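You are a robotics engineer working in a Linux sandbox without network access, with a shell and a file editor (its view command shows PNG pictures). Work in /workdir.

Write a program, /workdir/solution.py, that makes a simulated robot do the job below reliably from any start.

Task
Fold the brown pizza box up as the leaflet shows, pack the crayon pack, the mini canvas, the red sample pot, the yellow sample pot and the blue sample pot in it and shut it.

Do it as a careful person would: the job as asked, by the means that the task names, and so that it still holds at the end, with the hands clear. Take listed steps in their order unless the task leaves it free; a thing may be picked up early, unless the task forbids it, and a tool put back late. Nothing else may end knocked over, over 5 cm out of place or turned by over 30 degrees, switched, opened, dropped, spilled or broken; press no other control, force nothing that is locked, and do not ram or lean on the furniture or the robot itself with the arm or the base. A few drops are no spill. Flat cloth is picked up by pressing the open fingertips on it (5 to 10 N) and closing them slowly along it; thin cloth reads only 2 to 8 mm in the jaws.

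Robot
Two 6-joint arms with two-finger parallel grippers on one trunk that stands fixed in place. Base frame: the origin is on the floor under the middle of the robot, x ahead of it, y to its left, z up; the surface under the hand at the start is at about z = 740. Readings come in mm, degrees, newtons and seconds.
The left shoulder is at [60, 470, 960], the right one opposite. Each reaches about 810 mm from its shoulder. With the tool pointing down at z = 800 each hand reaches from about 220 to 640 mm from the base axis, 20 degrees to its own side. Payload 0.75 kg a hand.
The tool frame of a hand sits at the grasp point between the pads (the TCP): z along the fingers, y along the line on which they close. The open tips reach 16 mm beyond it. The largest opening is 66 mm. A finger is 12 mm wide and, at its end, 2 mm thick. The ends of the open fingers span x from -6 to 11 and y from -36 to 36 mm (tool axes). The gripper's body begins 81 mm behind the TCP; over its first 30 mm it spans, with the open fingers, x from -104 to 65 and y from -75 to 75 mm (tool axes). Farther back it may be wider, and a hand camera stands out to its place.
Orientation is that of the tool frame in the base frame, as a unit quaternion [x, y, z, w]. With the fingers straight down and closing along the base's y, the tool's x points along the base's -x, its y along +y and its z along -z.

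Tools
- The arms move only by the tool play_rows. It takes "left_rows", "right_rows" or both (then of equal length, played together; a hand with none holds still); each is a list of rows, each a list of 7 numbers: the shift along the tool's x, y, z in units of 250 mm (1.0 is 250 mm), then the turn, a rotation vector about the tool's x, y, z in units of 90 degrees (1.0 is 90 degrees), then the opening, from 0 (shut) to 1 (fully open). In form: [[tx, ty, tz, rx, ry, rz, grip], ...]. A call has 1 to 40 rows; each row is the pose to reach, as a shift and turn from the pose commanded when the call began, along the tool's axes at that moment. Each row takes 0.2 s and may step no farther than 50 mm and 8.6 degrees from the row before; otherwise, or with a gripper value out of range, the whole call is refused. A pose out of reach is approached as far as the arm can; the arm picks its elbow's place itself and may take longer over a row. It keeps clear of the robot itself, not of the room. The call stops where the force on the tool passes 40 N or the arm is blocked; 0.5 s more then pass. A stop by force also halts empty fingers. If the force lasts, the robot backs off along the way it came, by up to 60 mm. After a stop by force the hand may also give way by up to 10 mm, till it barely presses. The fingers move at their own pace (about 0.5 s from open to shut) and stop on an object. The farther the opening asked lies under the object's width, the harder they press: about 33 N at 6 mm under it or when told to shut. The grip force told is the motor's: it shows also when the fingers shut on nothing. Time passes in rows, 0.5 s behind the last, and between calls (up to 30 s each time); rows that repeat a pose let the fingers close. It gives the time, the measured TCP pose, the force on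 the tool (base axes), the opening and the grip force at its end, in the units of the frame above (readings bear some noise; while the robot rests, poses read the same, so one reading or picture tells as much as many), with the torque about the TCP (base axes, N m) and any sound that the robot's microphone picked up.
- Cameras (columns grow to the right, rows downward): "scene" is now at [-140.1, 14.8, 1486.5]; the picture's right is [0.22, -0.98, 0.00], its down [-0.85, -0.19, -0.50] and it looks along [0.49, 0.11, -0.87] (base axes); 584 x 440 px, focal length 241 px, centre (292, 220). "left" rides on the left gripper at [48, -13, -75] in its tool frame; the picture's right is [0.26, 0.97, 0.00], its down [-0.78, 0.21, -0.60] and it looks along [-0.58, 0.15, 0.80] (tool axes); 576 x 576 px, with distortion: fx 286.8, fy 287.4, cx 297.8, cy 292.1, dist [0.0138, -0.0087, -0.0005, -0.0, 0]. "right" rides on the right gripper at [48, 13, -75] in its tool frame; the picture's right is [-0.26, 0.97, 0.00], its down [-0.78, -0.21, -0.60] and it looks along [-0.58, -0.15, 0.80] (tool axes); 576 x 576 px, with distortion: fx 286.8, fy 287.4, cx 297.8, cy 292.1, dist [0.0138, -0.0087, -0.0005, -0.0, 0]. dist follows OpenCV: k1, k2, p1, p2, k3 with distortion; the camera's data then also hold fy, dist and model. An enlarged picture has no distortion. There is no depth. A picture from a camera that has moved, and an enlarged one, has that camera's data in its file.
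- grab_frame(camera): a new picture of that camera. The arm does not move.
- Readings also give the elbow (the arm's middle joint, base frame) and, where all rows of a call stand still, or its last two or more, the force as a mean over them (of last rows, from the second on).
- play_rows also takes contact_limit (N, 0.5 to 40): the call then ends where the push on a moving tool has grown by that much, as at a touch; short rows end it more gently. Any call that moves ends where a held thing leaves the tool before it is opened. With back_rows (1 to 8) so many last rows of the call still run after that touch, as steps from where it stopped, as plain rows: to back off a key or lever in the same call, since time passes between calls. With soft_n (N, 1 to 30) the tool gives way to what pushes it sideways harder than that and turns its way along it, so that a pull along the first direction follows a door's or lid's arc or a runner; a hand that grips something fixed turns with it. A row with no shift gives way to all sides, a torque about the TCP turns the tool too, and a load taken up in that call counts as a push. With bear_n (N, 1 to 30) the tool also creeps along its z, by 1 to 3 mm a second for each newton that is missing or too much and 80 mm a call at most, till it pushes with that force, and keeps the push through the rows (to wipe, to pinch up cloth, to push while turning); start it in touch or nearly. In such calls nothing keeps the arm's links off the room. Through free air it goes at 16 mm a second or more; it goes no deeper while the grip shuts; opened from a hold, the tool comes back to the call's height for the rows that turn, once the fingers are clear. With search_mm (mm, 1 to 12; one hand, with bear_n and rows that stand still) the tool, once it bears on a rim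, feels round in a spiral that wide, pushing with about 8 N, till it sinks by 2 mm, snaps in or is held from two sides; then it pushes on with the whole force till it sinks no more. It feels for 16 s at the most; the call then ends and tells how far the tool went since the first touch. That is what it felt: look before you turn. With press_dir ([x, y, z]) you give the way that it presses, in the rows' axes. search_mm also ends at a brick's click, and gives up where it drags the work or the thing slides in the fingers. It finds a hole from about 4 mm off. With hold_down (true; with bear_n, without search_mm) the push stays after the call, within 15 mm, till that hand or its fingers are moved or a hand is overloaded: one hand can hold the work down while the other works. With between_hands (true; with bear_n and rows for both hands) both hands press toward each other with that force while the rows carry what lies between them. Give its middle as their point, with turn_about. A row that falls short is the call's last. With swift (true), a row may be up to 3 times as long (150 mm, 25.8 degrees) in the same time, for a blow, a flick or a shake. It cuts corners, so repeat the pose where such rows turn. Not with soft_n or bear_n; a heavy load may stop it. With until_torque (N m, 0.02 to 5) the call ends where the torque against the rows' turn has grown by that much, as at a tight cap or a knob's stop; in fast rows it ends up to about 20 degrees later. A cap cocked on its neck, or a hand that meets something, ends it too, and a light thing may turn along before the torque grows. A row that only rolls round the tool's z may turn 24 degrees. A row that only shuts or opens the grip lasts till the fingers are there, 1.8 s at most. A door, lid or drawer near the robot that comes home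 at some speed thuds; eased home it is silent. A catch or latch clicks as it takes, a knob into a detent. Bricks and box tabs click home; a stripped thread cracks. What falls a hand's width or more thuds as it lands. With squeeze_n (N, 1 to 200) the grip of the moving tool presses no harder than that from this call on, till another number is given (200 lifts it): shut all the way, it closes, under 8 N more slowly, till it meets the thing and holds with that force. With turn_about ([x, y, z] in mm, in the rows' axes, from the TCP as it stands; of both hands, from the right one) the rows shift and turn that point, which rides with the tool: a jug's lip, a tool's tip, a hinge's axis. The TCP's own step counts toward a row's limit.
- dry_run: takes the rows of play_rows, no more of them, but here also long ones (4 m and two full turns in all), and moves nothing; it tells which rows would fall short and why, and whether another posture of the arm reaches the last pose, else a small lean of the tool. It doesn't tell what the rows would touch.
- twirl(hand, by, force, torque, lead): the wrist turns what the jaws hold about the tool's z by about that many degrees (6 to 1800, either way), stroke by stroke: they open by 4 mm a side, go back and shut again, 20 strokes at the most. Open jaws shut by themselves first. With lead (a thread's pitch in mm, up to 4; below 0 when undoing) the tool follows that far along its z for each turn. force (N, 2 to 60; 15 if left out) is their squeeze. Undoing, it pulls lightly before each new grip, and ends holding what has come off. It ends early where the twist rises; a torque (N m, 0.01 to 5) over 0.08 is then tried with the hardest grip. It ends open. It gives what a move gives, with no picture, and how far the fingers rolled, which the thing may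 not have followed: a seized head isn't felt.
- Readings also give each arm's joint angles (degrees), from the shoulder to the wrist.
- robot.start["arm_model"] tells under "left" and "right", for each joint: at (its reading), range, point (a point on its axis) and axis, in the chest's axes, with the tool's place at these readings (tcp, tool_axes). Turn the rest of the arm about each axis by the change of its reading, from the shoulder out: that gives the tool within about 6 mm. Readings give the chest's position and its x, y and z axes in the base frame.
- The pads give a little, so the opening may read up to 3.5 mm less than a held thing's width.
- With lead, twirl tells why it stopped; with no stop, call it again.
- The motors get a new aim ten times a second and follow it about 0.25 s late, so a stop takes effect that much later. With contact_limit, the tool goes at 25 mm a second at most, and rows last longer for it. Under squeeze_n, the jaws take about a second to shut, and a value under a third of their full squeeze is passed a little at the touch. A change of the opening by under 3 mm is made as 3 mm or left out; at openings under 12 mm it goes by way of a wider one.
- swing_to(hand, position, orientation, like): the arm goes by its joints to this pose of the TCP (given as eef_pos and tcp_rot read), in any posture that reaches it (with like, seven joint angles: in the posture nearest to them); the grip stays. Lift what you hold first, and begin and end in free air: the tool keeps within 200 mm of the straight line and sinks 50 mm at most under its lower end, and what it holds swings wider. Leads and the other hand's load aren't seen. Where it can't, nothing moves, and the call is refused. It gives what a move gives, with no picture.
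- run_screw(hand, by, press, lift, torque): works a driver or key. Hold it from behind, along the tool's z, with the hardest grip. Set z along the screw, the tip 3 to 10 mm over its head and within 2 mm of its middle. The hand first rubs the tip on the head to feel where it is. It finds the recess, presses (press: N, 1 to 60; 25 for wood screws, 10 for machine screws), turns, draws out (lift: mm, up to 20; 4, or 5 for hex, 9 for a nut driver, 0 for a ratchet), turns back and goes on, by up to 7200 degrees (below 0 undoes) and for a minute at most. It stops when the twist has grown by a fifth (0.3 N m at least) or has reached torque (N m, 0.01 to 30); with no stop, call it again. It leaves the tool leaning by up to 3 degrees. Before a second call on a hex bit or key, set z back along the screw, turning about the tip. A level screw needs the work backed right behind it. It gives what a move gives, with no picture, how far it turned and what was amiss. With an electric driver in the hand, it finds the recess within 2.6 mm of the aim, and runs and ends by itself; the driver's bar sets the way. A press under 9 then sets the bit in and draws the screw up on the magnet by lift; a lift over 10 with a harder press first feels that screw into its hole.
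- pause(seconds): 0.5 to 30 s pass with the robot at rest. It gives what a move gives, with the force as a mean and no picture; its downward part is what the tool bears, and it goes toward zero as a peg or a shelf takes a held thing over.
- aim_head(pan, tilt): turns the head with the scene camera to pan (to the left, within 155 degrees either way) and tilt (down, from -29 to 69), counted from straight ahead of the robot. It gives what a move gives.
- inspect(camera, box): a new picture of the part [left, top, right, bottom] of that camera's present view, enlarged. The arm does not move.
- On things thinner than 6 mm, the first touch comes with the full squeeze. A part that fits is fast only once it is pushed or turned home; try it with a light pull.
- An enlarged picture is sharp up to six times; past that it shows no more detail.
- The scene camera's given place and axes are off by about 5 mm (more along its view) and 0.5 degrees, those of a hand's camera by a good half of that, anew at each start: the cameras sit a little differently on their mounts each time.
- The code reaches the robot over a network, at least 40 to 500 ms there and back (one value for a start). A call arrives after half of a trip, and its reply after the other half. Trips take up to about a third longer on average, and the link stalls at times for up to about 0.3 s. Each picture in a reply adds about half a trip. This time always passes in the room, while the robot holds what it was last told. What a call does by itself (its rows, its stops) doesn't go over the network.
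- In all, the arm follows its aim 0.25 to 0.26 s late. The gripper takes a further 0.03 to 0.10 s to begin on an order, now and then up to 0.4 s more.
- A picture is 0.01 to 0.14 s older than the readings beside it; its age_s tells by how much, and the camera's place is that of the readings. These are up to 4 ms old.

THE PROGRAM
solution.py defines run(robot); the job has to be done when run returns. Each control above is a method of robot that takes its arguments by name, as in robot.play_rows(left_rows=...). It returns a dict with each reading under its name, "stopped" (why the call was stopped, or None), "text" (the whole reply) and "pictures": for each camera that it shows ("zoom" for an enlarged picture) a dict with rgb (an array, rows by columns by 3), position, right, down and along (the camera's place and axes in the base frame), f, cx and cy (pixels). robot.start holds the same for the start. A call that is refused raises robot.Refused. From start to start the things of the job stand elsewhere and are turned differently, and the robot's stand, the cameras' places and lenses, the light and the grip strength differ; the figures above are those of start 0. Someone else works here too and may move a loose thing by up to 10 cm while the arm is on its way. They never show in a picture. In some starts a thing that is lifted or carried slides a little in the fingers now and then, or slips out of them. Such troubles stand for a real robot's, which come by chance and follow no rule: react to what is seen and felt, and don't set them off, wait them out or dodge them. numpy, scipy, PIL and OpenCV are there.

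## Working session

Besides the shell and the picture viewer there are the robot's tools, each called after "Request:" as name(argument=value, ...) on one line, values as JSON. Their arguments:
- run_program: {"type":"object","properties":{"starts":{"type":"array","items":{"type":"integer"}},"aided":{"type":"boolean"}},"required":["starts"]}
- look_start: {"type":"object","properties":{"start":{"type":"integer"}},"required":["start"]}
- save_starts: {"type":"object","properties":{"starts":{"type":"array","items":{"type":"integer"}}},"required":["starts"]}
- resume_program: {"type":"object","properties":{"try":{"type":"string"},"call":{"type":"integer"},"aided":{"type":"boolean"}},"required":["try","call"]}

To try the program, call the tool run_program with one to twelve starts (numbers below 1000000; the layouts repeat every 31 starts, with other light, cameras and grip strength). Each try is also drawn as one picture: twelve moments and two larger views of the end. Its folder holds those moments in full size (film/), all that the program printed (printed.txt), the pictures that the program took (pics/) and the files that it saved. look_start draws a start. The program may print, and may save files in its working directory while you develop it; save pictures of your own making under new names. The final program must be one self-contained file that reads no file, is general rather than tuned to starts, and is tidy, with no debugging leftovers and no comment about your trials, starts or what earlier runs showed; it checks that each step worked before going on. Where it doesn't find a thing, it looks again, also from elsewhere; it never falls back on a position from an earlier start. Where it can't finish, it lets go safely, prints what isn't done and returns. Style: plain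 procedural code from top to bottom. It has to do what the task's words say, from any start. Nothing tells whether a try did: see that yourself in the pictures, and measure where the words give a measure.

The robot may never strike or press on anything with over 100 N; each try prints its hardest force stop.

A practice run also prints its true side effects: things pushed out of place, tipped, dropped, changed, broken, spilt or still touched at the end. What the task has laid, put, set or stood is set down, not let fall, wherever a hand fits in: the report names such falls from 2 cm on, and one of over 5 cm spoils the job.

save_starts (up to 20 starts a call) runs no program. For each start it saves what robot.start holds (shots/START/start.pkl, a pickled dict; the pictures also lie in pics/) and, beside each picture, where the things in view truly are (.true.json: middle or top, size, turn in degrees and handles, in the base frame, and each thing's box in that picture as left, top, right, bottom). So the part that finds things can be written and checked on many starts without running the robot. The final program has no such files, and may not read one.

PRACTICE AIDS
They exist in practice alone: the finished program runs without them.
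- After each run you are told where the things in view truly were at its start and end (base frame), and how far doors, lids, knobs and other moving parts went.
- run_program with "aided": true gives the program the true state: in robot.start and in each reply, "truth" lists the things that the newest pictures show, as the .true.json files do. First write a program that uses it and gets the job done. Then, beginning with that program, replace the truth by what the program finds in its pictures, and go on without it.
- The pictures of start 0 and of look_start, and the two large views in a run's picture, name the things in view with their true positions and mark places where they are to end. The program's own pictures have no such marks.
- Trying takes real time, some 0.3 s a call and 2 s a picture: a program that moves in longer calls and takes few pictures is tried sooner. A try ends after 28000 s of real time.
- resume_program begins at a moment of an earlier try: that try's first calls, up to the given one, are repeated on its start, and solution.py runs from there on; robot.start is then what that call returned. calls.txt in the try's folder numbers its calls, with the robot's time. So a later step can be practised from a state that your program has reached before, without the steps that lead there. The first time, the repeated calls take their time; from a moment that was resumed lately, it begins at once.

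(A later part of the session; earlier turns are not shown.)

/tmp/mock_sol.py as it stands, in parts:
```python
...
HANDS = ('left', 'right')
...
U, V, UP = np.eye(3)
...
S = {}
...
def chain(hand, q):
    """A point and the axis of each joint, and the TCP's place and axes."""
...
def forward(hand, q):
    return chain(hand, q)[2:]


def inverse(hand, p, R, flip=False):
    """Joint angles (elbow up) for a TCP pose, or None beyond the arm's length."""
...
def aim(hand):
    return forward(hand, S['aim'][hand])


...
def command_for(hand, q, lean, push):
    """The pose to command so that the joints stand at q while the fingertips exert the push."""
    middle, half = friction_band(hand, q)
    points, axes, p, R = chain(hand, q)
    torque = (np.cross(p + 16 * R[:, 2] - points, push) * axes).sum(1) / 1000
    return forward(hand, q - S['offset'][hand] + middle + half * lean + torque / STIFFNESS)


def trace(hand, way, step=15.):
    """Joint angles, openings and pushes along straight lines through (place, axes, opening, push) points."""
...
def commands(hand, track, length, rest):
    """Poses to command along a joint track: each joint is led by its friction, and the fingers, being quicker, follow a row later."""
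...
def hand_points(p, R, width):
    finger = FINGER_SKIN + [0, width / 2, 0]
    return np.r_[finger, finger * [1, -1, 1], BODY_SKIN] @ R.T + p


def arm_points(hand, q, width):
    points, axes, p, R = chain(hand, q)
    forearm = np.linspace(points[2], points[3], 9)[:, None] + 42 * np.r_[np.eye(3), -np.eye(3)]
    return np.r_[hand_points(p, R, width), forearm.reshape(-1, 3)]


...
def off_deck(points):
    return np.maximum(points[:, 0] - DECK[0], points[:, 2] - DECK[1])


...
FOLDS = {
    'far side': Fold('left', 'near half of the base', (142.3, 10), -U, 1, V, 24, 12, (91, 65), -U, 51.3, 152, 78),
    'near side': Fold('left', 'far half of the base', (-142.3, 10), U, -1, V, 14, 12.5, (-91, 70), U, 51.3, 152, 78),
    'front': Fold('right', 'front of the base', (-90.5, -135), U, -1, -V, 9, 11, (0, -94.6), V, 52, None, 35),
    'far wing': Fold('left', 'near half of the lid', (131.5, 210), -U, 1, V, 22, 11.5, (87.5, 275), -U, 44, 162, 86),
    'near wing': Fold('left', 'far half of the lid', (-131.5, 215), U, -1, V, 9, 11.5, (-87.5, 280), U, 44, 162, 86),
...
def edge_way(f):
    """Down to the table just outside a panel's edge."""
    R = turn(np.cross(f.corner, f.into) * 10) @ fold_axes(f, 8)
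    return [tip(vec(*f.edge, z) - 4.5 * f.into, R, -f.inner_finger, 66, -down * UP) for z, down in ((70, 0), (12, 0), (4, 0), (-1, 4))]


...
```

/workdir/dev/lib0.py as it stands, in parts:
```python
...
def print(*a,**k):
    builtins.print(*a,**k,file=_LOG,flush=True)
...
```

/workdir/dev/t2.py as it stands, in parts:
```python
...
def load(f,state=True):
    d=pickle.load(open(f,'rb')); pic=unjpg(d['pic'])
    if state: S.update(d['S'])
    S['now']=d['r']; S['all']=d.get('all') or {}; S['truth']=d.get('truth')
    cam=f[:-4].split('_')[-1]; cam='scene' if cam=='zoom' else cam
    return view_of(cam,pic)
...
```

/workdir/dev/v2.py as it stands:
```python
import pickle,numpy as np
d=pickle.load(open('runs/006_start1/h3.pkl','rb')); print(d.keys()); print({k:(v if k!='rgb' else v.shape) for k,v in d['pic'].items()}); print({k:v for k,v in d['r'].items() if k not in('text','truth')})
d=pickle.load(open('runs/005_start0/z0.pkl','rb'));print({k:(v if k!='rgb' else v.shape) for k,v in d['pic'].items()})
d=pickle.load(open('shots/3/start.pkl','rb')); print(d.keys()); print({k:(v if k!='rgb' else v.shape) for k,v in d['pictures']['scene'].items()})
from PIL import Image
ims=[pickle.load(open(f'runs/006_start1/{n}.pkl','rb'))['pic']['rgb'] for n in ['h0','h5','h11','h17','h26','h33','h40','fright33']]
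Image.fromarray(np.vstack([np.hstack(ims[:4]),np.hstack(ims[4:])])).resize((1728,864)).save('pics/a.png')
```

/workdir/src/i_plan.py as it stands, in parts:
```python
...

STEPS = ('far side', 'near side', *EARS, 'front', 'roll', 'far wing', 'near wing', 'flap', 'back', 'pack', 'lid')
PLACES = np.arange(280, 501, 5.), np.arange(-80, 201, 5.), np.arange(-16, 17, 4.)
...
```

```bash
cd /workdir && for r in 085 086 087 088; do grep -h " drag " runs/${r}_*/trace.txt -A1 | grep "r tip.*l tip" | python3 -c "
import sys,re,numpy as np,collections
D=collections.defaultdict(list)
for l in sys.stdin:
    m=re.findall(r'(\w) tip \[(.*?)\] err \[(.*?)\] F \[(.*?)\]',l)
    for h,t,e,f in m:
        t=np.array(t.split(),float); f=np.array(f.split(),float)
        if t[2]<15: D[h,int(round(t[1]/55))*55].append(np.linalg.norm(f))
for k,v in sorted(D.items()): print('$r',k,len(v),np.percentile(v,[10,50,90,100]).round())
"; done; grep -h "would meet" runs/08[4-8]*/log.txt | cut -c1-150 | sed 's/.*>> //' | sed 's/row [0-9]*//g' | sort | uniq -c | sort -rn | head -20; grep -l "would meet" runs/0[78]*/log.txt
```

```text
085 ('l', 55) 14 [ 5.  8. 11. 12.]
085 ('l', 110) 60 [ 5.  9. 12. 17.]
085 ('l', 165) 33 [ 4.  7. 10. 11.]
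085 ('l', 220) 1 [7. 7. 7. 7.]
085 ('r', -220) 7 [ 8.  9. 10. 13.]
085 ('r', -165) 3 [6. 6. 7. 7.]
085 ('r', -110) 8 [ 6.  9. 11. 11.]
085 ('r', -55) 53 [ 5.  8. 11. 12.]
085 ('r', 0) 37 [ 6.  8. 12. 13.]
086 ('l', 55) 10 [ 7.  8. 10. 13.]
086 ('l', 110) 84 [ 5.  8. 11. 14.]
086 ('l', 165) 36 [ 6. 10. 12. 14.]
086 ('l', 220) 3 [ 8.  9.  9. 10.]
086 ('r', -220) 4 [ 7.  8. 11. 12.]
086 ('r', -165) 2 [ 6.  8. 11. 12.]
086 ('r', -110) 19 [ 7.  7. 10. 11.]
086 ('r', -55) 69 [ 6.  8. 11. 13.]
086 ('r', 0) 39 [ 6.  8. 11. 13.]
087 ('l', 55) 28 [ 4.  8. 11. 12.]
087 ('l', 110) 75 [ 5.  9. 12. 14.]
087 ('l', 165) 24 [ 3.  8. 10. 13.]
087 ('l', 220) 1 [8. 8. 8. 8.]
087 ('r', -220) 3 [6. 7. 7. 7.]
087 ('r', -165) 3 [ 6.  8.  9. 10.]
087 ('r', -110) 34 [ 7.  8. 10. 13.]
087 ('r', -55) 87 [ 4.  7. 10. 13.]
087 ('r', 0) 36 [ 5.  8. 11. 12.]
088 ('l', 165) 26 [ 5.  8. 10. 11.]
088 ('l', 220) 113 [ 5.  9. 13. 17.]
088 ('l', 275) 3 [ 4.  8. 11. 12.]
088 ('r', -165) 3 [ 7.  9. 10. 10.]
088 ('r', -110) 22 [ 6.  8. 11. 12.]
088 ('r', -55) 78 [ 6.  8. 10. 13.]
088 ('r', 0) 39 [ 4.  8.  9. 10.]
      7 right hand out of reach, approached as far as the arm can:  (: the arm would meet the robot's body; short by 7.0 mm and 0.0 
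      6 right hand out of reach, approached as far as the arm can:  (: the arm would meet the robot's body; short by 4.0 mm and 0.0 
      5 right hand out of reach, approached as far as the arm can:  (: the arm would meet the robot's body; short by 5.0 mm and 0.0 
      5 right hand out of reach, approached as far as the arm can:  (: the arm would meet the robot's body; short by 3.0 mm and 0.0 
      4 right hand out of reach, approached as far as the arm can:  (: the arm would meet the robot's body; short by 6.0 mm and 0.0 
      2 left hand out of reach, approached as far as the arm can:  (: the arm would meet the robot's body; short by 9.0 mm and 1.0 de
      2 left hand out of reach, approached as far as the arm can:  (: the arm would meet the robot's body; short by 11.0 mm and 1.0 d
      1 right hand out of reach, approached as far as the arm can:  (: the arm would meet the robot's body; short by 9.0 mm and 0.0 
      1 right hand out of reach, approached as far as the arm can:  (: the arm would meet the robot's body; short by 8.0 mm and 0.0 
      1 left hand out of reach, approached as far as the arm can:  (: the arm would meet the robot's body; short by 8.0 mm and 1.0 de
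      1 left hand out of reach, approached as far as the arm can:  (: the arm would meet the robot's body; short by 10.0 mm and 1.0 d
runs/075_start15/log.txt
runs/077_start1/log.txt
runs/088_start36/log.txt
runs/088_start91/log.txt
```

```bash
cd /workdir && ls runs/088_start36 | head -30; sed -n 105,112p runs/088_start36/calls.txt | cut -c1-600; grep calibrated runs/088_*/log.txt | cut -c1-330; cat dev/v1.py | head -30
```

```text
calls.txt
film
film.png
log.txt
pics
printed.txt
solution.py
trace.txt
v0004_scene.pkl
v0005_zoom.pkl
v0006_zoom.pkl
v0008_left.pkl
v0010_left.pkl
v0012_left.pkl
v0014_left.pkl
v0016_left.pkl
v0018_left.pkl
v0020_left.pkl
v0022_left.pkl
v0026_right.pkl
v0028_right.pkl
v0030_right.pkl
v0032_right.pkl
v0034_right.pkl
v0036_right.pkl
v0038_right.pkl
v0040_right.pkl
v0042_right.pkl
v0044_zoom.pkl
v0045_zoom.pkl
105 251.2 s inspect
106 255.3 s play_rows
107 257.5 s play_rows
108 258.3 s swing_to
109 259.1 s swing_to
110 261.7 s play_rows
111 265.1 s play_rows
112 265.1 s inspect
runs/088_start13/log.txt:#41 121s calibrated 0.34 0.98 {x=324.5 y=113.2 yaw=-11.3} {left=[-0.1 -0.0 -0.3 0.9 -0.8 0.8] right=[-0.0 0.2 -0.6 0.6 -0.9 -0.5]} {scene=[-0.0 -0.1 -0.1 6.2 1.1 -3.4] left=[-0.4 0.3 0.2 -0.7 1.6 1.2] right=[-0.2 0.1 0.0 2.6 -0.6 -3.3]}
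runs/088_start23/log.txt:#44 113s calibrated 0.22 0.99 {x=366.1 y=104.7 yaw=12.4} {left=[-1.8 0.2 -0.5 3.9 0.9 6.5] right=[0.4 0.0 0.1 -0.3 -1.6 -4.7]} {scene=[0.3 0.2 -0.4 2.0 1.7 -1.5] left=[0.0 0.0 -0.1 -2.9 0.1 1.3] right=[-0.3 -0.0 -0.1 1.1 2.3 -2.7]}
runs/088_start24/log.txt:#43 105s calibrated 0.28 0.98 {x=287.8 y=140.9 yaw=1.7} {left=[0.0 0.4 -0.2 -0.1 -1.4 0.6] right=[-0.5 -0.1 0.2 0.9 -0.9 -3.0]} {scene=[0.5 0.1 0.0 6.4 1.6 -0.8] left=[-0.2 0.2 0.2 0.7 -0.3 0.1] right=[-0.3 0.1 0.0 -1.5 -0.4 0.8]}
runs/088_start27/log.txt:#42 112s calibrated 0.24 0.99 {x=458.7 y=18.7 yaw=-5.4} {left=[-0.4 -0.5 0.6 0.2 -0.0 2.6] right=[0.0 0.1 0.1 0.7 -0.6 3.4]} {scene=[0.3 0.1 0.1 -2.8 0.3 -6.2] left=[-0.0 0.1 -0.0 1.2 2.6 0.8] right=[-0.0 -0.1 -0.0 0.2 2.6 -0.8]}
runs/088_start30/log.txt:#42 116s calibrated 0.21 0.98 {x=383.3 y=149.0 yaw=29.9} {left=[-0.6 -0.1 0.4 0.0 0.8 0.9] right=[1.0 0.3 -0.3 -0.9 -1.1 1.3]} {scene=[0.2 -0.0 -0.2 -1.1 2.3 -1.4] left=[-0.3 -0.0 -0.1 0.2 3.0 0.2] right=[-0.2 0.2 0.2 2.1 -0.0 0.4]}
runs/088_start36/log.txt:#44 112s calibrated 0.25 0.94 {x=302.3 y=65.5 yaw=5.6} {left=[-0.4 -0.1 0.2 0.8 0.7 1.4] right=[-0.4 -0.5 0.7 1.8 -0.5 -3.9]} {scene=[-0.1 0.3 -0.1 -4.4 -0.5 0.1] left=[-0.2 -0.1 -0.1 -0.3 -0.1 -0.4] right=[-0.3 0.0 -0.0 -0.3 -1.1 -0.7]}
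runs/088_start38/log.txt:#41 109s calibrated 0.21 0.97 {x=379.6 y=155.1 yaw=-6.0} {left=[0.2 0.1 0.1 -0.0 -1.9 -3.1] right=[-0.8 -0.0 -0.1 1.4 -0.1 -0.7]} {scene=[-0.1 0.2 0.0 3.4 1.4 -2.4] left=[-0.1 -0.1 -0.0 -0.0 -1.8 -0.1] right=[-0.2 0.2 0.1 1.8 -0.1 0.1]}
runs/088_start42/log.txt:#41 116s calibrated 0.26 0.98 {x=296.9 y=-2.2 yaw=-10.6} {left=[0.2 -0.1 0.1 0.7 -0.1 -6.1] right=[-0.1 0.6 -0.9 -0.8 2.7 -1.5]} {scene=[-0.4 0.3 -0.2 0.3 -1.5 -12.9] left=[0.0 -0.0 0.1 -8.8 4.4 10.1] right=[-0.2 0.1 0.0 0.5 3.0 0.1]}
runs/088_start51/log.txt:#41 110s calibrated 0.19 0.98 {x=382.3 y=99.0 yaw=3.0} {left=[-0.1 -0.0 -0.1 0.0 -0.8 2.1] right=[0.6 0.2 -0.2 -1.9 -1.2 -1.7]} {scene=[-0.4 -0.2 -0.7 4.7 -2.6 1.9] left=[-0.1 0.0 -0.0 2.7 -0.1 -1.3] right=[0.0 -0.2 -0.2 8.0 2.7 -5.2]}
runs/088_start52/log.txt:#49 132s calibrated 0.28 0.92 {x=323.5 y=166.3 yaw=11.4} {left=[-0.9 0.1 -0.3 2.1 1.7 -0.6] right=[-0.1 0.1 -0.5 0.5 1.3 -1.0]} {scene=[0.1 0.0 -0.0 4.5 3.7 -5.4] left=[-0.2 -0.2 -0.1 -0.5 -0.6 2.6] right=[-0.2 0.2 0.1 3.0 1.3 -4.7]}
runs/088_start90/log.txt:#41 110s calibrated 0.27 0.97 {x=436.3 y=345.3 yaw=16.8} {left=[-0.1 0.0 -0.1 -0.0 -0.3 -2.0] right=[-0.6 -0.6 0.6 2.5 -2.1 1.7]} {scene=[-0.1 -0.1 -0.2 3.2 0.8 -6.3] left=[0.0 -0.1 -0.0 -0.5 -2.8 3.0] right=[-0.2 0.1 0.1 -1.7 -0.8 -1.4]}
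runs/088_start91/log.txt:#44 147s calibrated 0.21 0.98 {x=361.9 y=99.3 yaw=10.6} {left=[0.1 0.0 -0.0 -1.1 -0.1 -2.3] right=[0.2 -0.0 0.2 0.1 -1.5 0.0]} {scene=[-0.2 -0.3 -0.4 1.9 5.4 -3.9] left=[-0.1 -0.1 -0.1 1.7 1.5 -6.5] right=[0.1 -0.0 -0.0 2.7 -0.8 2.6]}
import sys
ARGS=sys.argv[1:]
exec(open('/workdir/dev/t2.py').read())
d=sorted(glob.glob(f'/workdir/runs/{ARGS[0]}*'))[0]; ims=[]
for a in ARGS[1:]:
    for f in sorted(glob.glob(f'{d}/v{int(a):04d}_*.pkl')):
        v=load(f); im=draw(v,S.get('box') if not os.environ.get('NB') else None,hid=False)
        if not os.environ.get('NB'):
          for h in HANDS:
            for s in(-1,1):
                p,R=forward(h,v['joints'][h]+S['offset'][h]); pts=np.array([[x,s*v['width'][h]/2,16] for x in(-3,9)])@R.T+p
                if ((pts-v['t'])@v['R'][:,2]).min()>10: cv2.polylines(im,[np.round(project(v,pts)*8).astype(np.int32)],False,(0,255,0),1,cv2.LINE_AA,3)
        cv2.putText(im,a,(5,20),0,.7,(255,255,0),2); ims.append(im)
sheet(ims,int(os.environ.get('C',3)),int(os.environ.get('W',560)))
```

```bash
cd /workdir && cat /tmp/v2.py | head -30; cat > /tmp/q1.py <<'EOF'
import sys
ARGS=sys.argv[1:]
exec(open('/workdir/dev/t2.py').read())
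np.set_printoptions(precision=1,suppress=True,linewidth=200)
for run,n,h in (('088_start38',106,'left'),('088_start52',112,'left')):
    f=glob.glob(f'/workdir/runs/{run}/v{n:04d}_*.pkl')[0]; v=load(f)
    for h in HANDS:
        q=S['aim'][h]; p,R=forward(h,q); print(run,h,q,p,R[:,2],R[:,0],chain(h,q)[0][2:4].ravel())
EOF
python3 /tmp/q1.py; C=2 W=700 python3 /tmp/v2.py 088_start38 106 113
```

```text
import sys
ARGS=sys.argv[1:]
__name__='x'
exec(open('/workdir/dev/t2.py').read())
import glob
from PIL import Image
ims=[]
for run,n in zip(ARGS[::2],ARGS[1::2]):
    d=pickle.load(open(glob.glob(f'/workdir/runs/{run}/v{int(n):04d}_*.pkl')[0],'rb')); S.update(d['S']); S['now']=d['r']
    pic=dict(d['pic'],rgb=cv2.imdecode(d['pic']['rgb'],1)); v=view_of('scene',pic)
    im=cv2.resize(pic['rgb'],None,fx=1.3,fy=1.3)
    P={}
    for h in HANDS:
        q=joints(h); P[h]=arm_points(h,q,0)
        for s in arm_shapes(h,q,0)[:6]:
            cv2.polylines(im,[cv2.convexHull(np.round(project(v,s)*1.3).astype(np.int32))],True,(255,0,0) if h=='left' else (0,255,0))
        print(h,q.round(),pose(h)[0].round(),pose(h)[1].T.round(2).tolist(),'aim',aim(h)[0].round())
    dd,i=cKDTree(P['right']).query(P['left']); k=dd.argmin(); print('gap',dd.min(),[((P[h][j]-pose(h)[0])@pose(h)[1]).round() for h,j in (('left',k),('right',i[k]))])
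    ims.append(im)
Image.fromarray(np.hstack(ims)).save('/workdir/pics/a.png')
088_start38 left [ 14.   15.3 118.4  -0.   46.3  -1. ] [403.5 384.5 826. ] [ 0. -0. -1.] [-1.   0.3 -0. ] [ 193.2  436.9 1233.4  403.5  384.5 1026. ]
088_start38 right [61.3 53.1 53.  -0.7 49.9  1.6] [371.8  95.1 826.3] [ 0.2  0.4 -0.9] [-0.5 -0.8 -0.4] [ 192.6 -228.1 1092.2  331.1   24.7 1009. ]
088_start52 left [ 20.   -2.7 144.7  -0.   38.    5. ] [276.7 391.3 826. ] [ 0. -0. -1.] [-1.   0.3 -0. ] [ 103.2  454.3 1262.5  276.7  391.3 1026. ]
088_start52 right [65.2 51.5 56.1 -2.8 48.5  6.6] [334.6 107.2 826.3] [ 0.2  0.4 -0.9] [-0.5 -0.8 -0.4] [ 174.1 -222.9 1099.7  294.    36.8 1009. ]
left [ 14.  15. 119.  -0.  46.  -1.] [401. 386. 828.] [[-0.97, 0.26, -0.0], [0.26, 0.97, 0.0], [0.0, 0.0, -1.0]] aim [404. 385. 826.]
right [61. 52. 53. -0. 50.  1.] [370.  96. 832.] [[-0.45, -0.79, -0.41], [-0.87, 0.5, 0.0], [0.2, 0.36, -0.91]] aim [372.  95. 826.]
gap 143.39420006332958 [array([ -24.,  -77., -102.]), array([-112.,   28.,  -88.])]
```

View /workdir/pics/a.png

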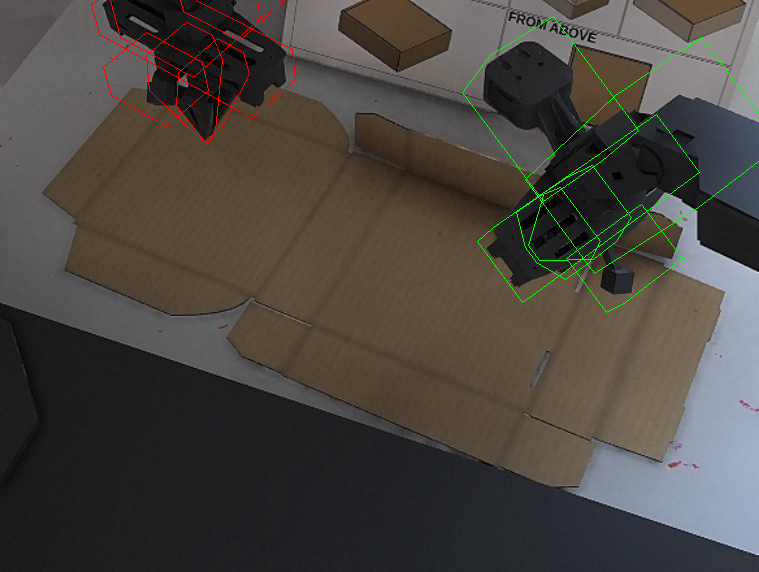

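```bash
cd /workdir && cat > /tmp/q2.py <<'EOF'
import sys
ARGS=sys.argv[1:]
__name__='x'
exec(open('/workdir/dev/t2.py').read())
np.set_printoptions(precision=1,suppress=True,linewidth=200)
def show(h,track):
    for i,c in enumerate(commands(h,track,len(track),True)):
        p,R,g,q=c[:4]
        t=arm_points(h,q,g); k=off_deck(t).argmin(); pt,Rt=forward(h,q)
        u=hand_points(p,R,g); j=off_deck(u).argmin()
        print(i+1,'true',off_deck(t).min().round(1),t[k],(t[k]-pt)@Rt,'cmd',off_deck(u).min().round(1),u[j],(u[j]-p)@R)
for run,n,name in (('088_start36',106,'near side'),('088_start36',384,'near wing')):
    v=load(glob.glob(f'/workdir/runs/{run}/v{n:04d}_*.pkl')[0])
    f=FOLDS[name]; way=edge_way(f); h='left'
    S['aim'][h]=inverse(h,*way[0][:2]); S['grip'][h]=66; S['command'][h]=command_for(h,S['aim'][h],np.zeros(6),np.zeros(3))
    show(h,trace(h,way[1:],10)); print(way[-1][1].T)
v=load(glob.glob(f'/workdir/runs/088_start91/v0553_*.pkl')[0]); h='right'
p,R=aim(h); print(p,R.T,S['grip'][h])
show(h,trace(h,[(p-17*UP,R,64),(p-42*UP,R,64)],8))
EOF
python3 /tmp/q2.py; grep -h "near side\|near wing" runs/08[5-8]_*/log.txt | grep -c STEP
```

```text
1 true 22.4 [197.4  64.5 857.4] [ 29.9  56.5 -40.1] cmd 22.0 [196.1  63.7 858. ] [ 29.9  56.5 -40.1]
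2 true 19.0 [193.8  65.3 855. ] [ 31.6  59.2 -47.6] cmd 18.0 [192.6  63.8 854. ] [ 32.  59. -46.]
3 true 17.0 [184.  127.3 853. ] [-24.  77. -72.] cmd 16.5 [184.9 127.2 852.5] [-24.  77. -72.]
4 true 9.0 [184.  127.3 843.3] [-24.  77. -72.] cmd 9.9 [184.9 127.2 842.8] [-24.  77. -72.]
5 true 9.0 [184.  127.3 833.6] [-24.  77. -72.] cmd 9.4 [173.6  80.  845.4] [ 26.  77. -72.]
6 true 0.0 [175.   79.6 835.9] [ 26.  77. -72.] cmd -0.2 [173.6  80.1 835.8] [ 26.  77. -72.]
7 true 0.0 [175.   79.6 827.9] [ 26.  77. -72.] cmd -1.4 [173.6  80.  827.8] [ 26.  77. -72.]
8 true 0.0 [175.   79.6 822.9] [ 26.  77. -72.] cmd -2.4 [172.6  81.9 818.9] [ 26.  77. -72.]
9 true 0.0 [175.   79.6 822.9] [ 26.  77. -72.] cmd -2.4 [172.6  81.9 818.9] [ 26.  77. -72.]
10 true 0.0 [175.   79.6 822.9] [ 26.  77. -72.] cmd -0.4 [174.6  78.3 827.5] [ 26.  77. -72.]
[[-0.2 -1.   0.2]
 [-1.   0.2 -0.1]
 [ 0.1 -0.3 -1. ]]
1 true 22.6 [197.6 175.  857.8] [ 23.   58.  -43.2] cmd 22.1 [195.6 167.2 858.1] [ 31.   57.8 -43. ]
2 true 19.4 [194.4 167.6 853.7] [ 31.6  59.2 -47.6] cmd 18.4 [193.4 167.7 852.8] [ 31.6  59.2 -47.6]
3 true 18.4 [192.5 172.8 854.4] [ 28.4  60.3 -58.9] cmd 17.5 [191.6 173.1 853.5] [ 28.4  60.3 -58.9]
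4 true 11.1 [184.3 228.7 847.1] [-24.  77. -72.] cmd 10.6 [185.6 229.3 845.7] [-24.  77. -72.]
5 true 9.2 [175.3 180.2 845.2] [ 26.  77. -72.] cmd 7.9 [174.3 181.3 843.9] [ 26.  77. -72.]
6 true 0.3 [175.3 180.2 835.5] [ 26.  77. -72.] cmd -0.8 [174.2 181.3 834.3] [ 26.  77. -72.]
7 true 0.3 [175.3 180.2 827.5] [ 26.  77. -72.] cmd -0.8 [174.2 181.3 826.3] [ 26.  77. -72.]
8 true 0.3 [175.3 180.2 822.5] [ 26.  77. -72.] cmd -1.9 [173.1 182.9 818.9] [ 26.  77. -72.]
9 true 0.3 [175.3 180.2 822.5] [ 26.  77. -72.] cmd -1.9 [173.1 182.9 818.9] [ 26.  77. -72.]
10 true 0.3 [175.3 180.2 822.5] [ 26.  77. -72.] cmd 0.7 [175.7 179.3 825.1] [ 26.  77. -72.]
[[-0.2 -1.   0.2]
 [-1.   0.2 -0.1]
 [ 0.1 -0.2 -1. ]]
[ 230.4 -236.6  805.7] [[ 0.2 -1.  -0.2]
 [-1.  -0.2  0.2]
 [-0.2  0.2 -1. ]] 66
1 true 7.9 [ 182.2 -236.6  843.9] [-18.6  53.8 -31.9] cmd 5.5 [ 180.5 -238.1  839.5] [-17.8  51.7 -26.3]
2 true 7.5 [ 182.5 -236.6  838.2] [-18.6  53.4 -31.9] cmd 5.0 [ 180.  -238.6  839.8] [-18.6  53.4 -31.9]
3 true 6.5 [ 180.4 -232.5  842.5] [-24.9  56.2 -40.4] cmd 5.3 [ 180.3 -238.5  834.1] [-18.6  53.1 -31.9]
4 true 5.2 [ 180.2 -232.8  839.1] [-25.3  57.  -43.2] cmd 3.3 [ 178.3 -234.4  837.8] [-24.9  55.9 -40.4]
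5 true 4.5 [ 179.5 -231.8  836.1] [-27.  58. -46.] cmd 2.2 [ 177.2 -233.8  837.8] [-27.  58. -46.]
6 true 4.5 [ 179.5 -231.8  829.9] [-27.  58. -46.] cmd 2.1 [ 177.1 -233.8  831.6] [-27.  58. -46.]
7 true 4.5 [ 179.5 -231.8  823.6] [-27.  58. -46.] cmd 2.2 [ 177.2 -233.7  825.3] [-27.  58. -46.]
8 true 4.5 [ 179.5 -231.8  823.6] [-27.  58. -46.] cmd 2.2 [ 177.2 -233.7  825.3] [-27.  58. -46.]
9 true 4.5 [ 179.5 -231.8  823.6] [-27.  58. -46.] cmd 5.3 [ 180.3 -230.8  830.4] [-27.  58. -46.]
111
```

```bash
cd /workdir && grep -v " see \| spot \| view \|  pin \| put \|tuck\|feel" runs/088_start90/log.txt | cut -c1-260 | sed -n 3,120p
```

```text
#41 110s calibrated 0.27 0.97 {x=436.3 y=345.3 yaw=16.8} {left=[-0.1 0.0 -0.1 -0.0 -0.3 -2.0] right=[-0.6 -0.6 0.6 2.5 -2.1 1.7]} {scene=[-0.1 -0.1 -0.2 3.2 0.8 -6.3] left=[0.0 -0.1 -0.0 -0.5 -2.8 3.0] right=[-0.2 0.1 0.1 -1.7 -0.8 -1.4]}
#42 110s leaflet 0.85
#42 110s room (221.9 -78.7 791.3) [611.6 413.5 -0.5]
#44 110s plan far side [436.3 345.3 16.8] (far side [375.0 155.0 -16.0] 13) (far front ear [360.0 110.0 -4.0] 15) (far wing [325.0 -15.0 -12.0] 1) (back [305.0 30.0 -8.0] 5) least 1
#51 134s take crayon pack right height 0.85 width 49.0 tilt 34.0 off 0.0 to [538.0 -40.7 90.0]
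#67 169s take mini canvas left height 0.25 width 50.3 tilt 0.0 off 0.0 to [574.0 643.3 -36.4]
#81 200s take red sample pot left height 0.66 width 32.7 tilt 0.0 off 0.0 to [538.0 703.3 0.0]
#97 235s take blue sample pot left height 1.8 width 32.8 tilt 24.0 off 0.0 to [574.0 547.3 0.0]
#114 265s dragged {left=(0 230)} [436.2 345.4 16.8] [375.0 155.0 -16.0] [429.8 294.7 19.4]
#115 265s plan far side [429.8 294.7 19.4] (far side [385.0 130.0 -12.0] 30) (roll [325.0 130.0 -12.0] 13) (far wing [325.0 -15.0 -12.0] 1) (back [305.0 30.0 -8.0] 5) least 1
#123 285s take crayon pack right height 0.32 width 49.0 tilt 24.0 off 0.0 to [262.0 -16.7 0.0]
#141 323s take crayon pack left height 2.5 width 49.0 tilt 0.0 off 0.0 to [286.0 727.3 -41.3]
#158 357s dragged {left=(0 230)} [429.8 294.7 19.3] [385.0 130.0 -12.0] [425.8 245.8 21.8]
#159 357s plan far side [425.8 245.8 21.8] (far side [385.0 130.0 -12.0] 30) (roll [325.0 130.0 -12.0] 13) (far wing [325.0 -15.0 -12.0] 1) (back [305.0 30.0 -8.0] 5) least 1
#168 380s dragged {left=(0 230)} [425.8 245.8 21.8] [385.0 130.0 -12.0] [419.9 193.6 25.6]
#169 380s plan far side [419.9 193.6 25.6] (far side [385.0 130.0 -12.0] 30) (roll [325.0 130.0 -12.0] 13) (far wing [325.0 -15.0 -12.0] 1) (back [305.0 30.0 -8.0] 5) least 1
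#181 410s dragged {right=(0 -175) left=(0 230)} [419.9 193.6 25.6] [385.0 130.0 -12.0] [416.4 167.8 13.4]
#182 410s plan far side [416.4 167.8 13.4] (far side [385.0 130.0 -12.0] 30) (roll [325.0 130.0 -12.0] 13) (far wing [325.0 -15.0 -12.0] 1) (back [305.0 30.0 -8.0] 5) least 1
#198 451s dragged {right=(0 -60) left=(0 230)} [416.4 167.8 13.4] [385.0 130.0 -12.0] [409.5 135.9 -2.9]
#199 451s plan far side [409.5 135.9 -2.9] (near side [385.0 110.0 -12.0] 12) (far wing [325.0 -15.0 -12.0] 1) (back [305.0 30.0 -8.0] 5) least 1
#199 451s STEP far side
#225 508s plan near side [408.0 137.1 -1.9] (near side [385.0 110.0 -12.0] 12) (far wing [325.0 -15.0 -12.0] 1) (back [305.0 30.0 -8.0] 5) least 1
#241 550s dragged {right=(0 -60) left=(0 230)} [406.5 135.9 -2.1] [385.0 110.0 -12.0] [388.0 110.1 -10.4]
#242 550s plan near side [388.0 110.1 -10.4] (roll [325.0 130.0 -12.0] 13) (far wing [325.0 -15.0 -12.0] 1) (back [305.0 30.0 -8.0] 5) least 1
#242 550s STEP near side
#271 610s plan far back ear [394.4 109.3 -12.6] (roll [325.0 130.0 -12.0] 13) (far wing [325.0 -15.0 -12.0] 1) (back [305.0 30.0 -8.0] 5) least 1
#271 610s STEP far back ear
#296 669s plan near back ear [394.0 109.9 -12.7] (roll [325.0 130.0 -12.0] 13) (far wing [325.0 -15.0 -12.0] 1) (back [305.0 30.0 -8.0] 5) least 1
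#296 669s STEP near back ear
#315 712s plan far front ear [394.1 109.8 -12.7] (roll [325.0 130.0 -12.0] 13) (far wing [325.0 -15.0 -12.0] 1) (back [305.0 30.0 -8.0] 5) least 1
#315 712s STEP far front ear
#340 774s plan near front ear [394.3 108.3 -12.7] (roll [325.0 130.0 -12.0] 13) (far wing [325.0 -15.0 -12.0] 1) (back [305.0 30.0 -8.0] 5) least 1
#340 774s STEP near front ear
#359 819s plan front [394.2 108.5 -12.8] (roll [325.0 130.0 -12.0] 13) (far wing [325.0 -15.0 -12.0] 1) (back [305.0 30.0 -8.0] 5) least 1
#359 819s STEP front
#377 865s plan front [395.3 108.4 -10.7] (roll [325.0 130.0 -12.0] 13) (far wing [325.0 -15.0 -12.0] 1) (back [305.0 30.0 -8.0] 5) least 1
#377 865s STEP front
#407 926s plan roll [397.9 109.3 -7.6] (roll [325.0 130.0 -8.0] 11) (far wing [325.0 -15.0 -12.0] 1) (back [305.0 30.0 -8.0] 5) least 1
#423 969s dragged {right=(0 -15) left=(0 230)} [397.3 108.1 -7.7] [325.0 130.0 -8.0] [326.8 130.8 -7.4]
#424 969s plan roll [326.8 130.8 -7.4] (far wing [325.0 -15.0 -12.0] 1) (back [305.0 30.0 -8.0] 5) least 1
#424 969s STEP roll
#457 1042s   >> heard: click, click
#459 1045s plan far wing [328.6 128.5 -7.3] (far wing [325.0 -15.0 -12.0] 1) (back [305.0 30.0 -8.0] 5) least 1
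#470 1074s dragged {left=(0 230)} [328.5 129.0 -7.3] [325.0 -15.0 -12.0] [327.4 65.4 -7.4]
#471 1074s plan far wing [327.4 65.4 -7.4] (far wing [325.0 -15.0 -12.0] 1) (back [305.0 30.0 -8.0] 5) least 1
#483 1106s dragged {right=(0 -15) left=(0 230)} [327.4 65.5 -7.4] [325.0 -15.0 -12.0] [326.6 -12.0 -11.6]
#484 1106s plan far wing [326.6 -12.0 -11.6] (far wing [325.0 -15.0 -12.0] 1) (back [305.0 30.0 -8.0] 5) least 1
#484 1106s STEP far wing
#510 1164s plan near wing [325.4 -12.0 -10.7] (near wing [310.0 -10.0 -16.0] 5) (back [305.0 30.0 -8.0] 5) least 5
#524 1202s dragged {right=(0 -15) left=(0 230)} [325.3 -12.6 -10.7] [310.0 -10.0 -16.0] [312.4 -10.9 -14.9]
#525 1202s plan near wing [312.4 -10.9 -14.9] (back [305.0 30.0 -8.0] 5) least 3
#525 1202s STEP near wing
#551 1258s plan flap [311.8 -11.0 -15.9] (back [305.0 30.0 -8.0] 5) least 4
#551 1258s STEP flap
#570 1298s plan back [311.6 -10.8 -16.0] (back [305.0 30.0 -8.0] 5) least 5
#586 1340s dragged {right=(0 -15) left=(0 230)} [310.9 -11.8 -16.0] [305.0 30.0 -8.0] [302.7 30.2 -9.3]
#587 1340s plan back [302.7 30.2 -9.3] least 3
#587 1340s STEP back
#615 1417s plan pack [303.0 27.4 -9.3] least 2
#615 1417s STEP pack
#622 1440s take crayon pack left height -0.04 width 49.1 tilt 0.0 off 0.0 to [270.6 -3.7 80.7]
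#623 1441s   travel left 90 0 38 need 21.6 got 22.9
#631 1460s plan pack [303.1 27.5 -9.3] least 2
#631 1460s STEP pack
#639 1482s take mini canvas left height 1.55 width 50.4 tilt 0.0 off 0.0 to [276.0 70.6 80.7]
#640 1484s   travel left 90 0 31 need 17.3 got 21.3
#648 1500s plan pack [303.4 27.6 -9.3] least 2
#648 1500s STEP pack
#656 1520s take red sample pot left height -0.56 width 32.7 tilt 0.0 off 0.0 to [348.6 -21.8 80.9]
#665 1537s plan pack [303.9 27.9 -9.1] least 2
#665 1537s STEP pack
#668 1542s   travel left None 0 10 need 1.52 got 4.5
#675 1554s take yellow sample pot left height -1.42 width 32.7 tilt 24.0 off 0.0 to [358.0 26.7 80.8]
#684 1569s plan pack [303.4 27.4 -9.2] least 2
#684 1569s STEP pack
#692 1590s take blue sample pot left height 0.75 width 32.7 tilt 0.0 off 0.0 to [341.3 72.7 80.9]
#693 1592s   travel left 150 0 36 need 20.5 got 28.8
#700 1610s plan pack [303.8 28.1 -9.1] least 2
#700 1610s STEP pack
#701 1610s plan lid [304.0 28.1 -9.0] least 2
#701 1610s STEP lid
#736 1706s DONE
```

```bash
cd /workdir && grep -h " push \|astray\|REFUSED" runs/088_*/log.txt | cut -c1-260;  grep -v " see \| view \|  pin \| put \|tuck\|feel" runs/088_start42/log.txt | cut -c1-220 | sed -n '/STEP back/,$p' | head -60
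```

```text
#61 157s   astray right [1.3 0.5 10.0]
#592 1323s push crayon pack right [629.9 -124.0 225.7] [560.1 -195.5 225.7] [-1.4 -1.4 -6.0] [629.9 -124.0 225.7] [0.4 0.2 -0.9] [0.4 0.2 -0.9]
#551 1433s push crayon pack right [662.5 -172.0 67.5] [645.3 -213.6 67.5] [-0.8 -1.8 -6.0] [662.5 -172.0 67.5] [0.4 0.2 -0.9] [0.4 0.2 -0.9]
#442 1149s STEP back
#470 1236s spot scene crayon pack 0.95 [662.5 -172.0] 67.5
#470 1236s spot scene mini canvas 0.89 [298.0 -297.1] 270.7
#470 1236s spot scene red sample pot 0.84 [454.3 -298.2] 0.0
#470 1236s spot scene yellow sample pot 0.94 [563.1 -273.4] 0.0
#470 1236s spot scene blue sample pot 0.88 [550.6 -213.7] 0.0
#470 1236s plan pack [362.7 -50.1 -4.6] least 54
#470 1236s STEP pack
#472 1236s spot scene crayon pack 0.95 [662.5 -172.0] 67.5
#472 1236s spot scene mini canvas 0.89 [298.0 -297.1] 270.7
#472 1236s spot scene red sample pot 0.84 [454.3 -298.2] 0.0
#472 1236s spot scene yellow sample pot 0.94 [563.1 -273.4] 0.0
#472 1236s spot scene blue sample pot 0.88 [550.6 -213.7] 0.0
#475 1254s spot right mini canvas 0.88 [298.0 -297.1] 270.7
#478 1263s take mini canvas right height 0.46 width 50.4 tilt 0.0 off 0.0 to [331.8 -9.5 85.4]
#486 1281s spot right mini canvas 0.85 [331.0 -10.9] 266.4
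#487 1281s spot scene crayon pack 0.0 [689.3 -170.1] 30.4
#487 1281s spot scene crayon pack 0.63 [777.4 -75.1] 0.7
#487 1281s spot scene red sample pot 0.78 [452.9 -298.2] 0.0
#487 1281s spot scene yellow sample pot 0.0 [563.1 -273.4] 0.0
#487 1281s spot scene yellow sample pot 0.39 [465.7 -146.8] 0.0
#487 1281s spot scene blue sample pot 0.0 [550.6 -213.7] 0.0
#487 1281s spot scene blue sample pot 0.51 [487.7 -130.3] 0.0
#487 1281s plan pack [362.6 -50.1 -4.6] least 54
#487 1281s STEP pack
#489 1281s spot scene crayon pack 0.0 [689.3 -173.8] 30.4
#489 1281s spot scene crayon pack 0.63 [777.4 -75.1] 0.7
#489 1281s spot scene red sample pot 0.79 [452.9 -298.2] 0.0
#489 1281s spot scene yellow sample pot 0.0 [563.1 -273.4] 0.0
#489 1281s spot scene yellow sample pot 0.38 [465.7 -146.8] 0.0
#489 1281s spot scene blue sample pot 0.0 [550.6 -213.7] 0.0
#489 1281s spot scene blue sample pot 0.52 [487.5 -129.7] 0.0
#493 1299s spot right red sample pot 0.87 [453.5 -298.2] 0.0
#498 1310s take red sample pot right height 2.1 width 33.0 tilt 0.0 off 0.0 to [411.0 -96.0 85.4]
#506 1327s spot right red sample pot 0.83 [409.9 -97.4] 0.0
#507 1327s spot scene crayon pack 0.0 [662.5 -172.0] 0.0
#507 1327s spot scene crayon pack 0.37 [544.6 -260.9] 68.6
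#507 1327s spot scene yellow sample pot 0.96 [562.5 -273.4] 0.0
#507 1327s spot scene blue sample pot 0.22 [524.3 -233.1] 0.0
#507 1327s spot scene blue sample pot 0.4 [443.5 -126.8] 0.0
#507 1327s plan pack [362.6 -50.0 -4.6] least 54
#507 1327s STEP pack
#509 1327s spot scene crayon pack 0.0 [662.5 -172.0] 0.0
#509 1327s spot scene crayon pack 0.37 [544.6 -260.9] 68.6
#509 1327s spot scene yellow sample pot 0.96 [562.5 -273.4] 0.0
#509 1327s spot scene blue sample pot 0.21 [524.3 -233.1] 0.0
#509 1327s spot scene blue sample pot 0.39 [420.0 -164.6] 0.0
#513 1346s spot right yellow sample pot 0.85 [561.9 -273.4] 0.0
#518 1357s take yellow sample pot right height 4.1 width 32.8 tilt 0.0 off 0.0 to [417.1 -46.2 85.4]
#526 1375s spot right yellow sample pot 0.9 [416.2 -46.8] 0.0
#527 1375s spot scene crayon pack 0.0 [629.4 -181.2] 240.4
#527 1375s spot scene crayon pack 0.26 [554.9 -234.0] 137.9
#527 1375s spot scene blue sample pot 0.88 [550.6 -214.3] 0.0
#527 1375s plan pack [362.6 -49.9 -4.6] least 54
#527 1375s STEP pack
#529 1375s spot scene crayon pack 0.0 [629.4 -181.2] 240.4
#529 1375s spot scene crayon pack 0.25 [553.0 -236.3] 137.9
#529 1375s spot scene blue sample pot 0.88 [550.6 -214.3] 0.0
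#532 1390s spot right blue sample pot 0.81 [549.5 -213.8] 0.0
#537 1401s take blue sample pot right height 2.3 width 32.6 tilt 0.0 off 0.0 to [396.5 -2.4 85.4]
```

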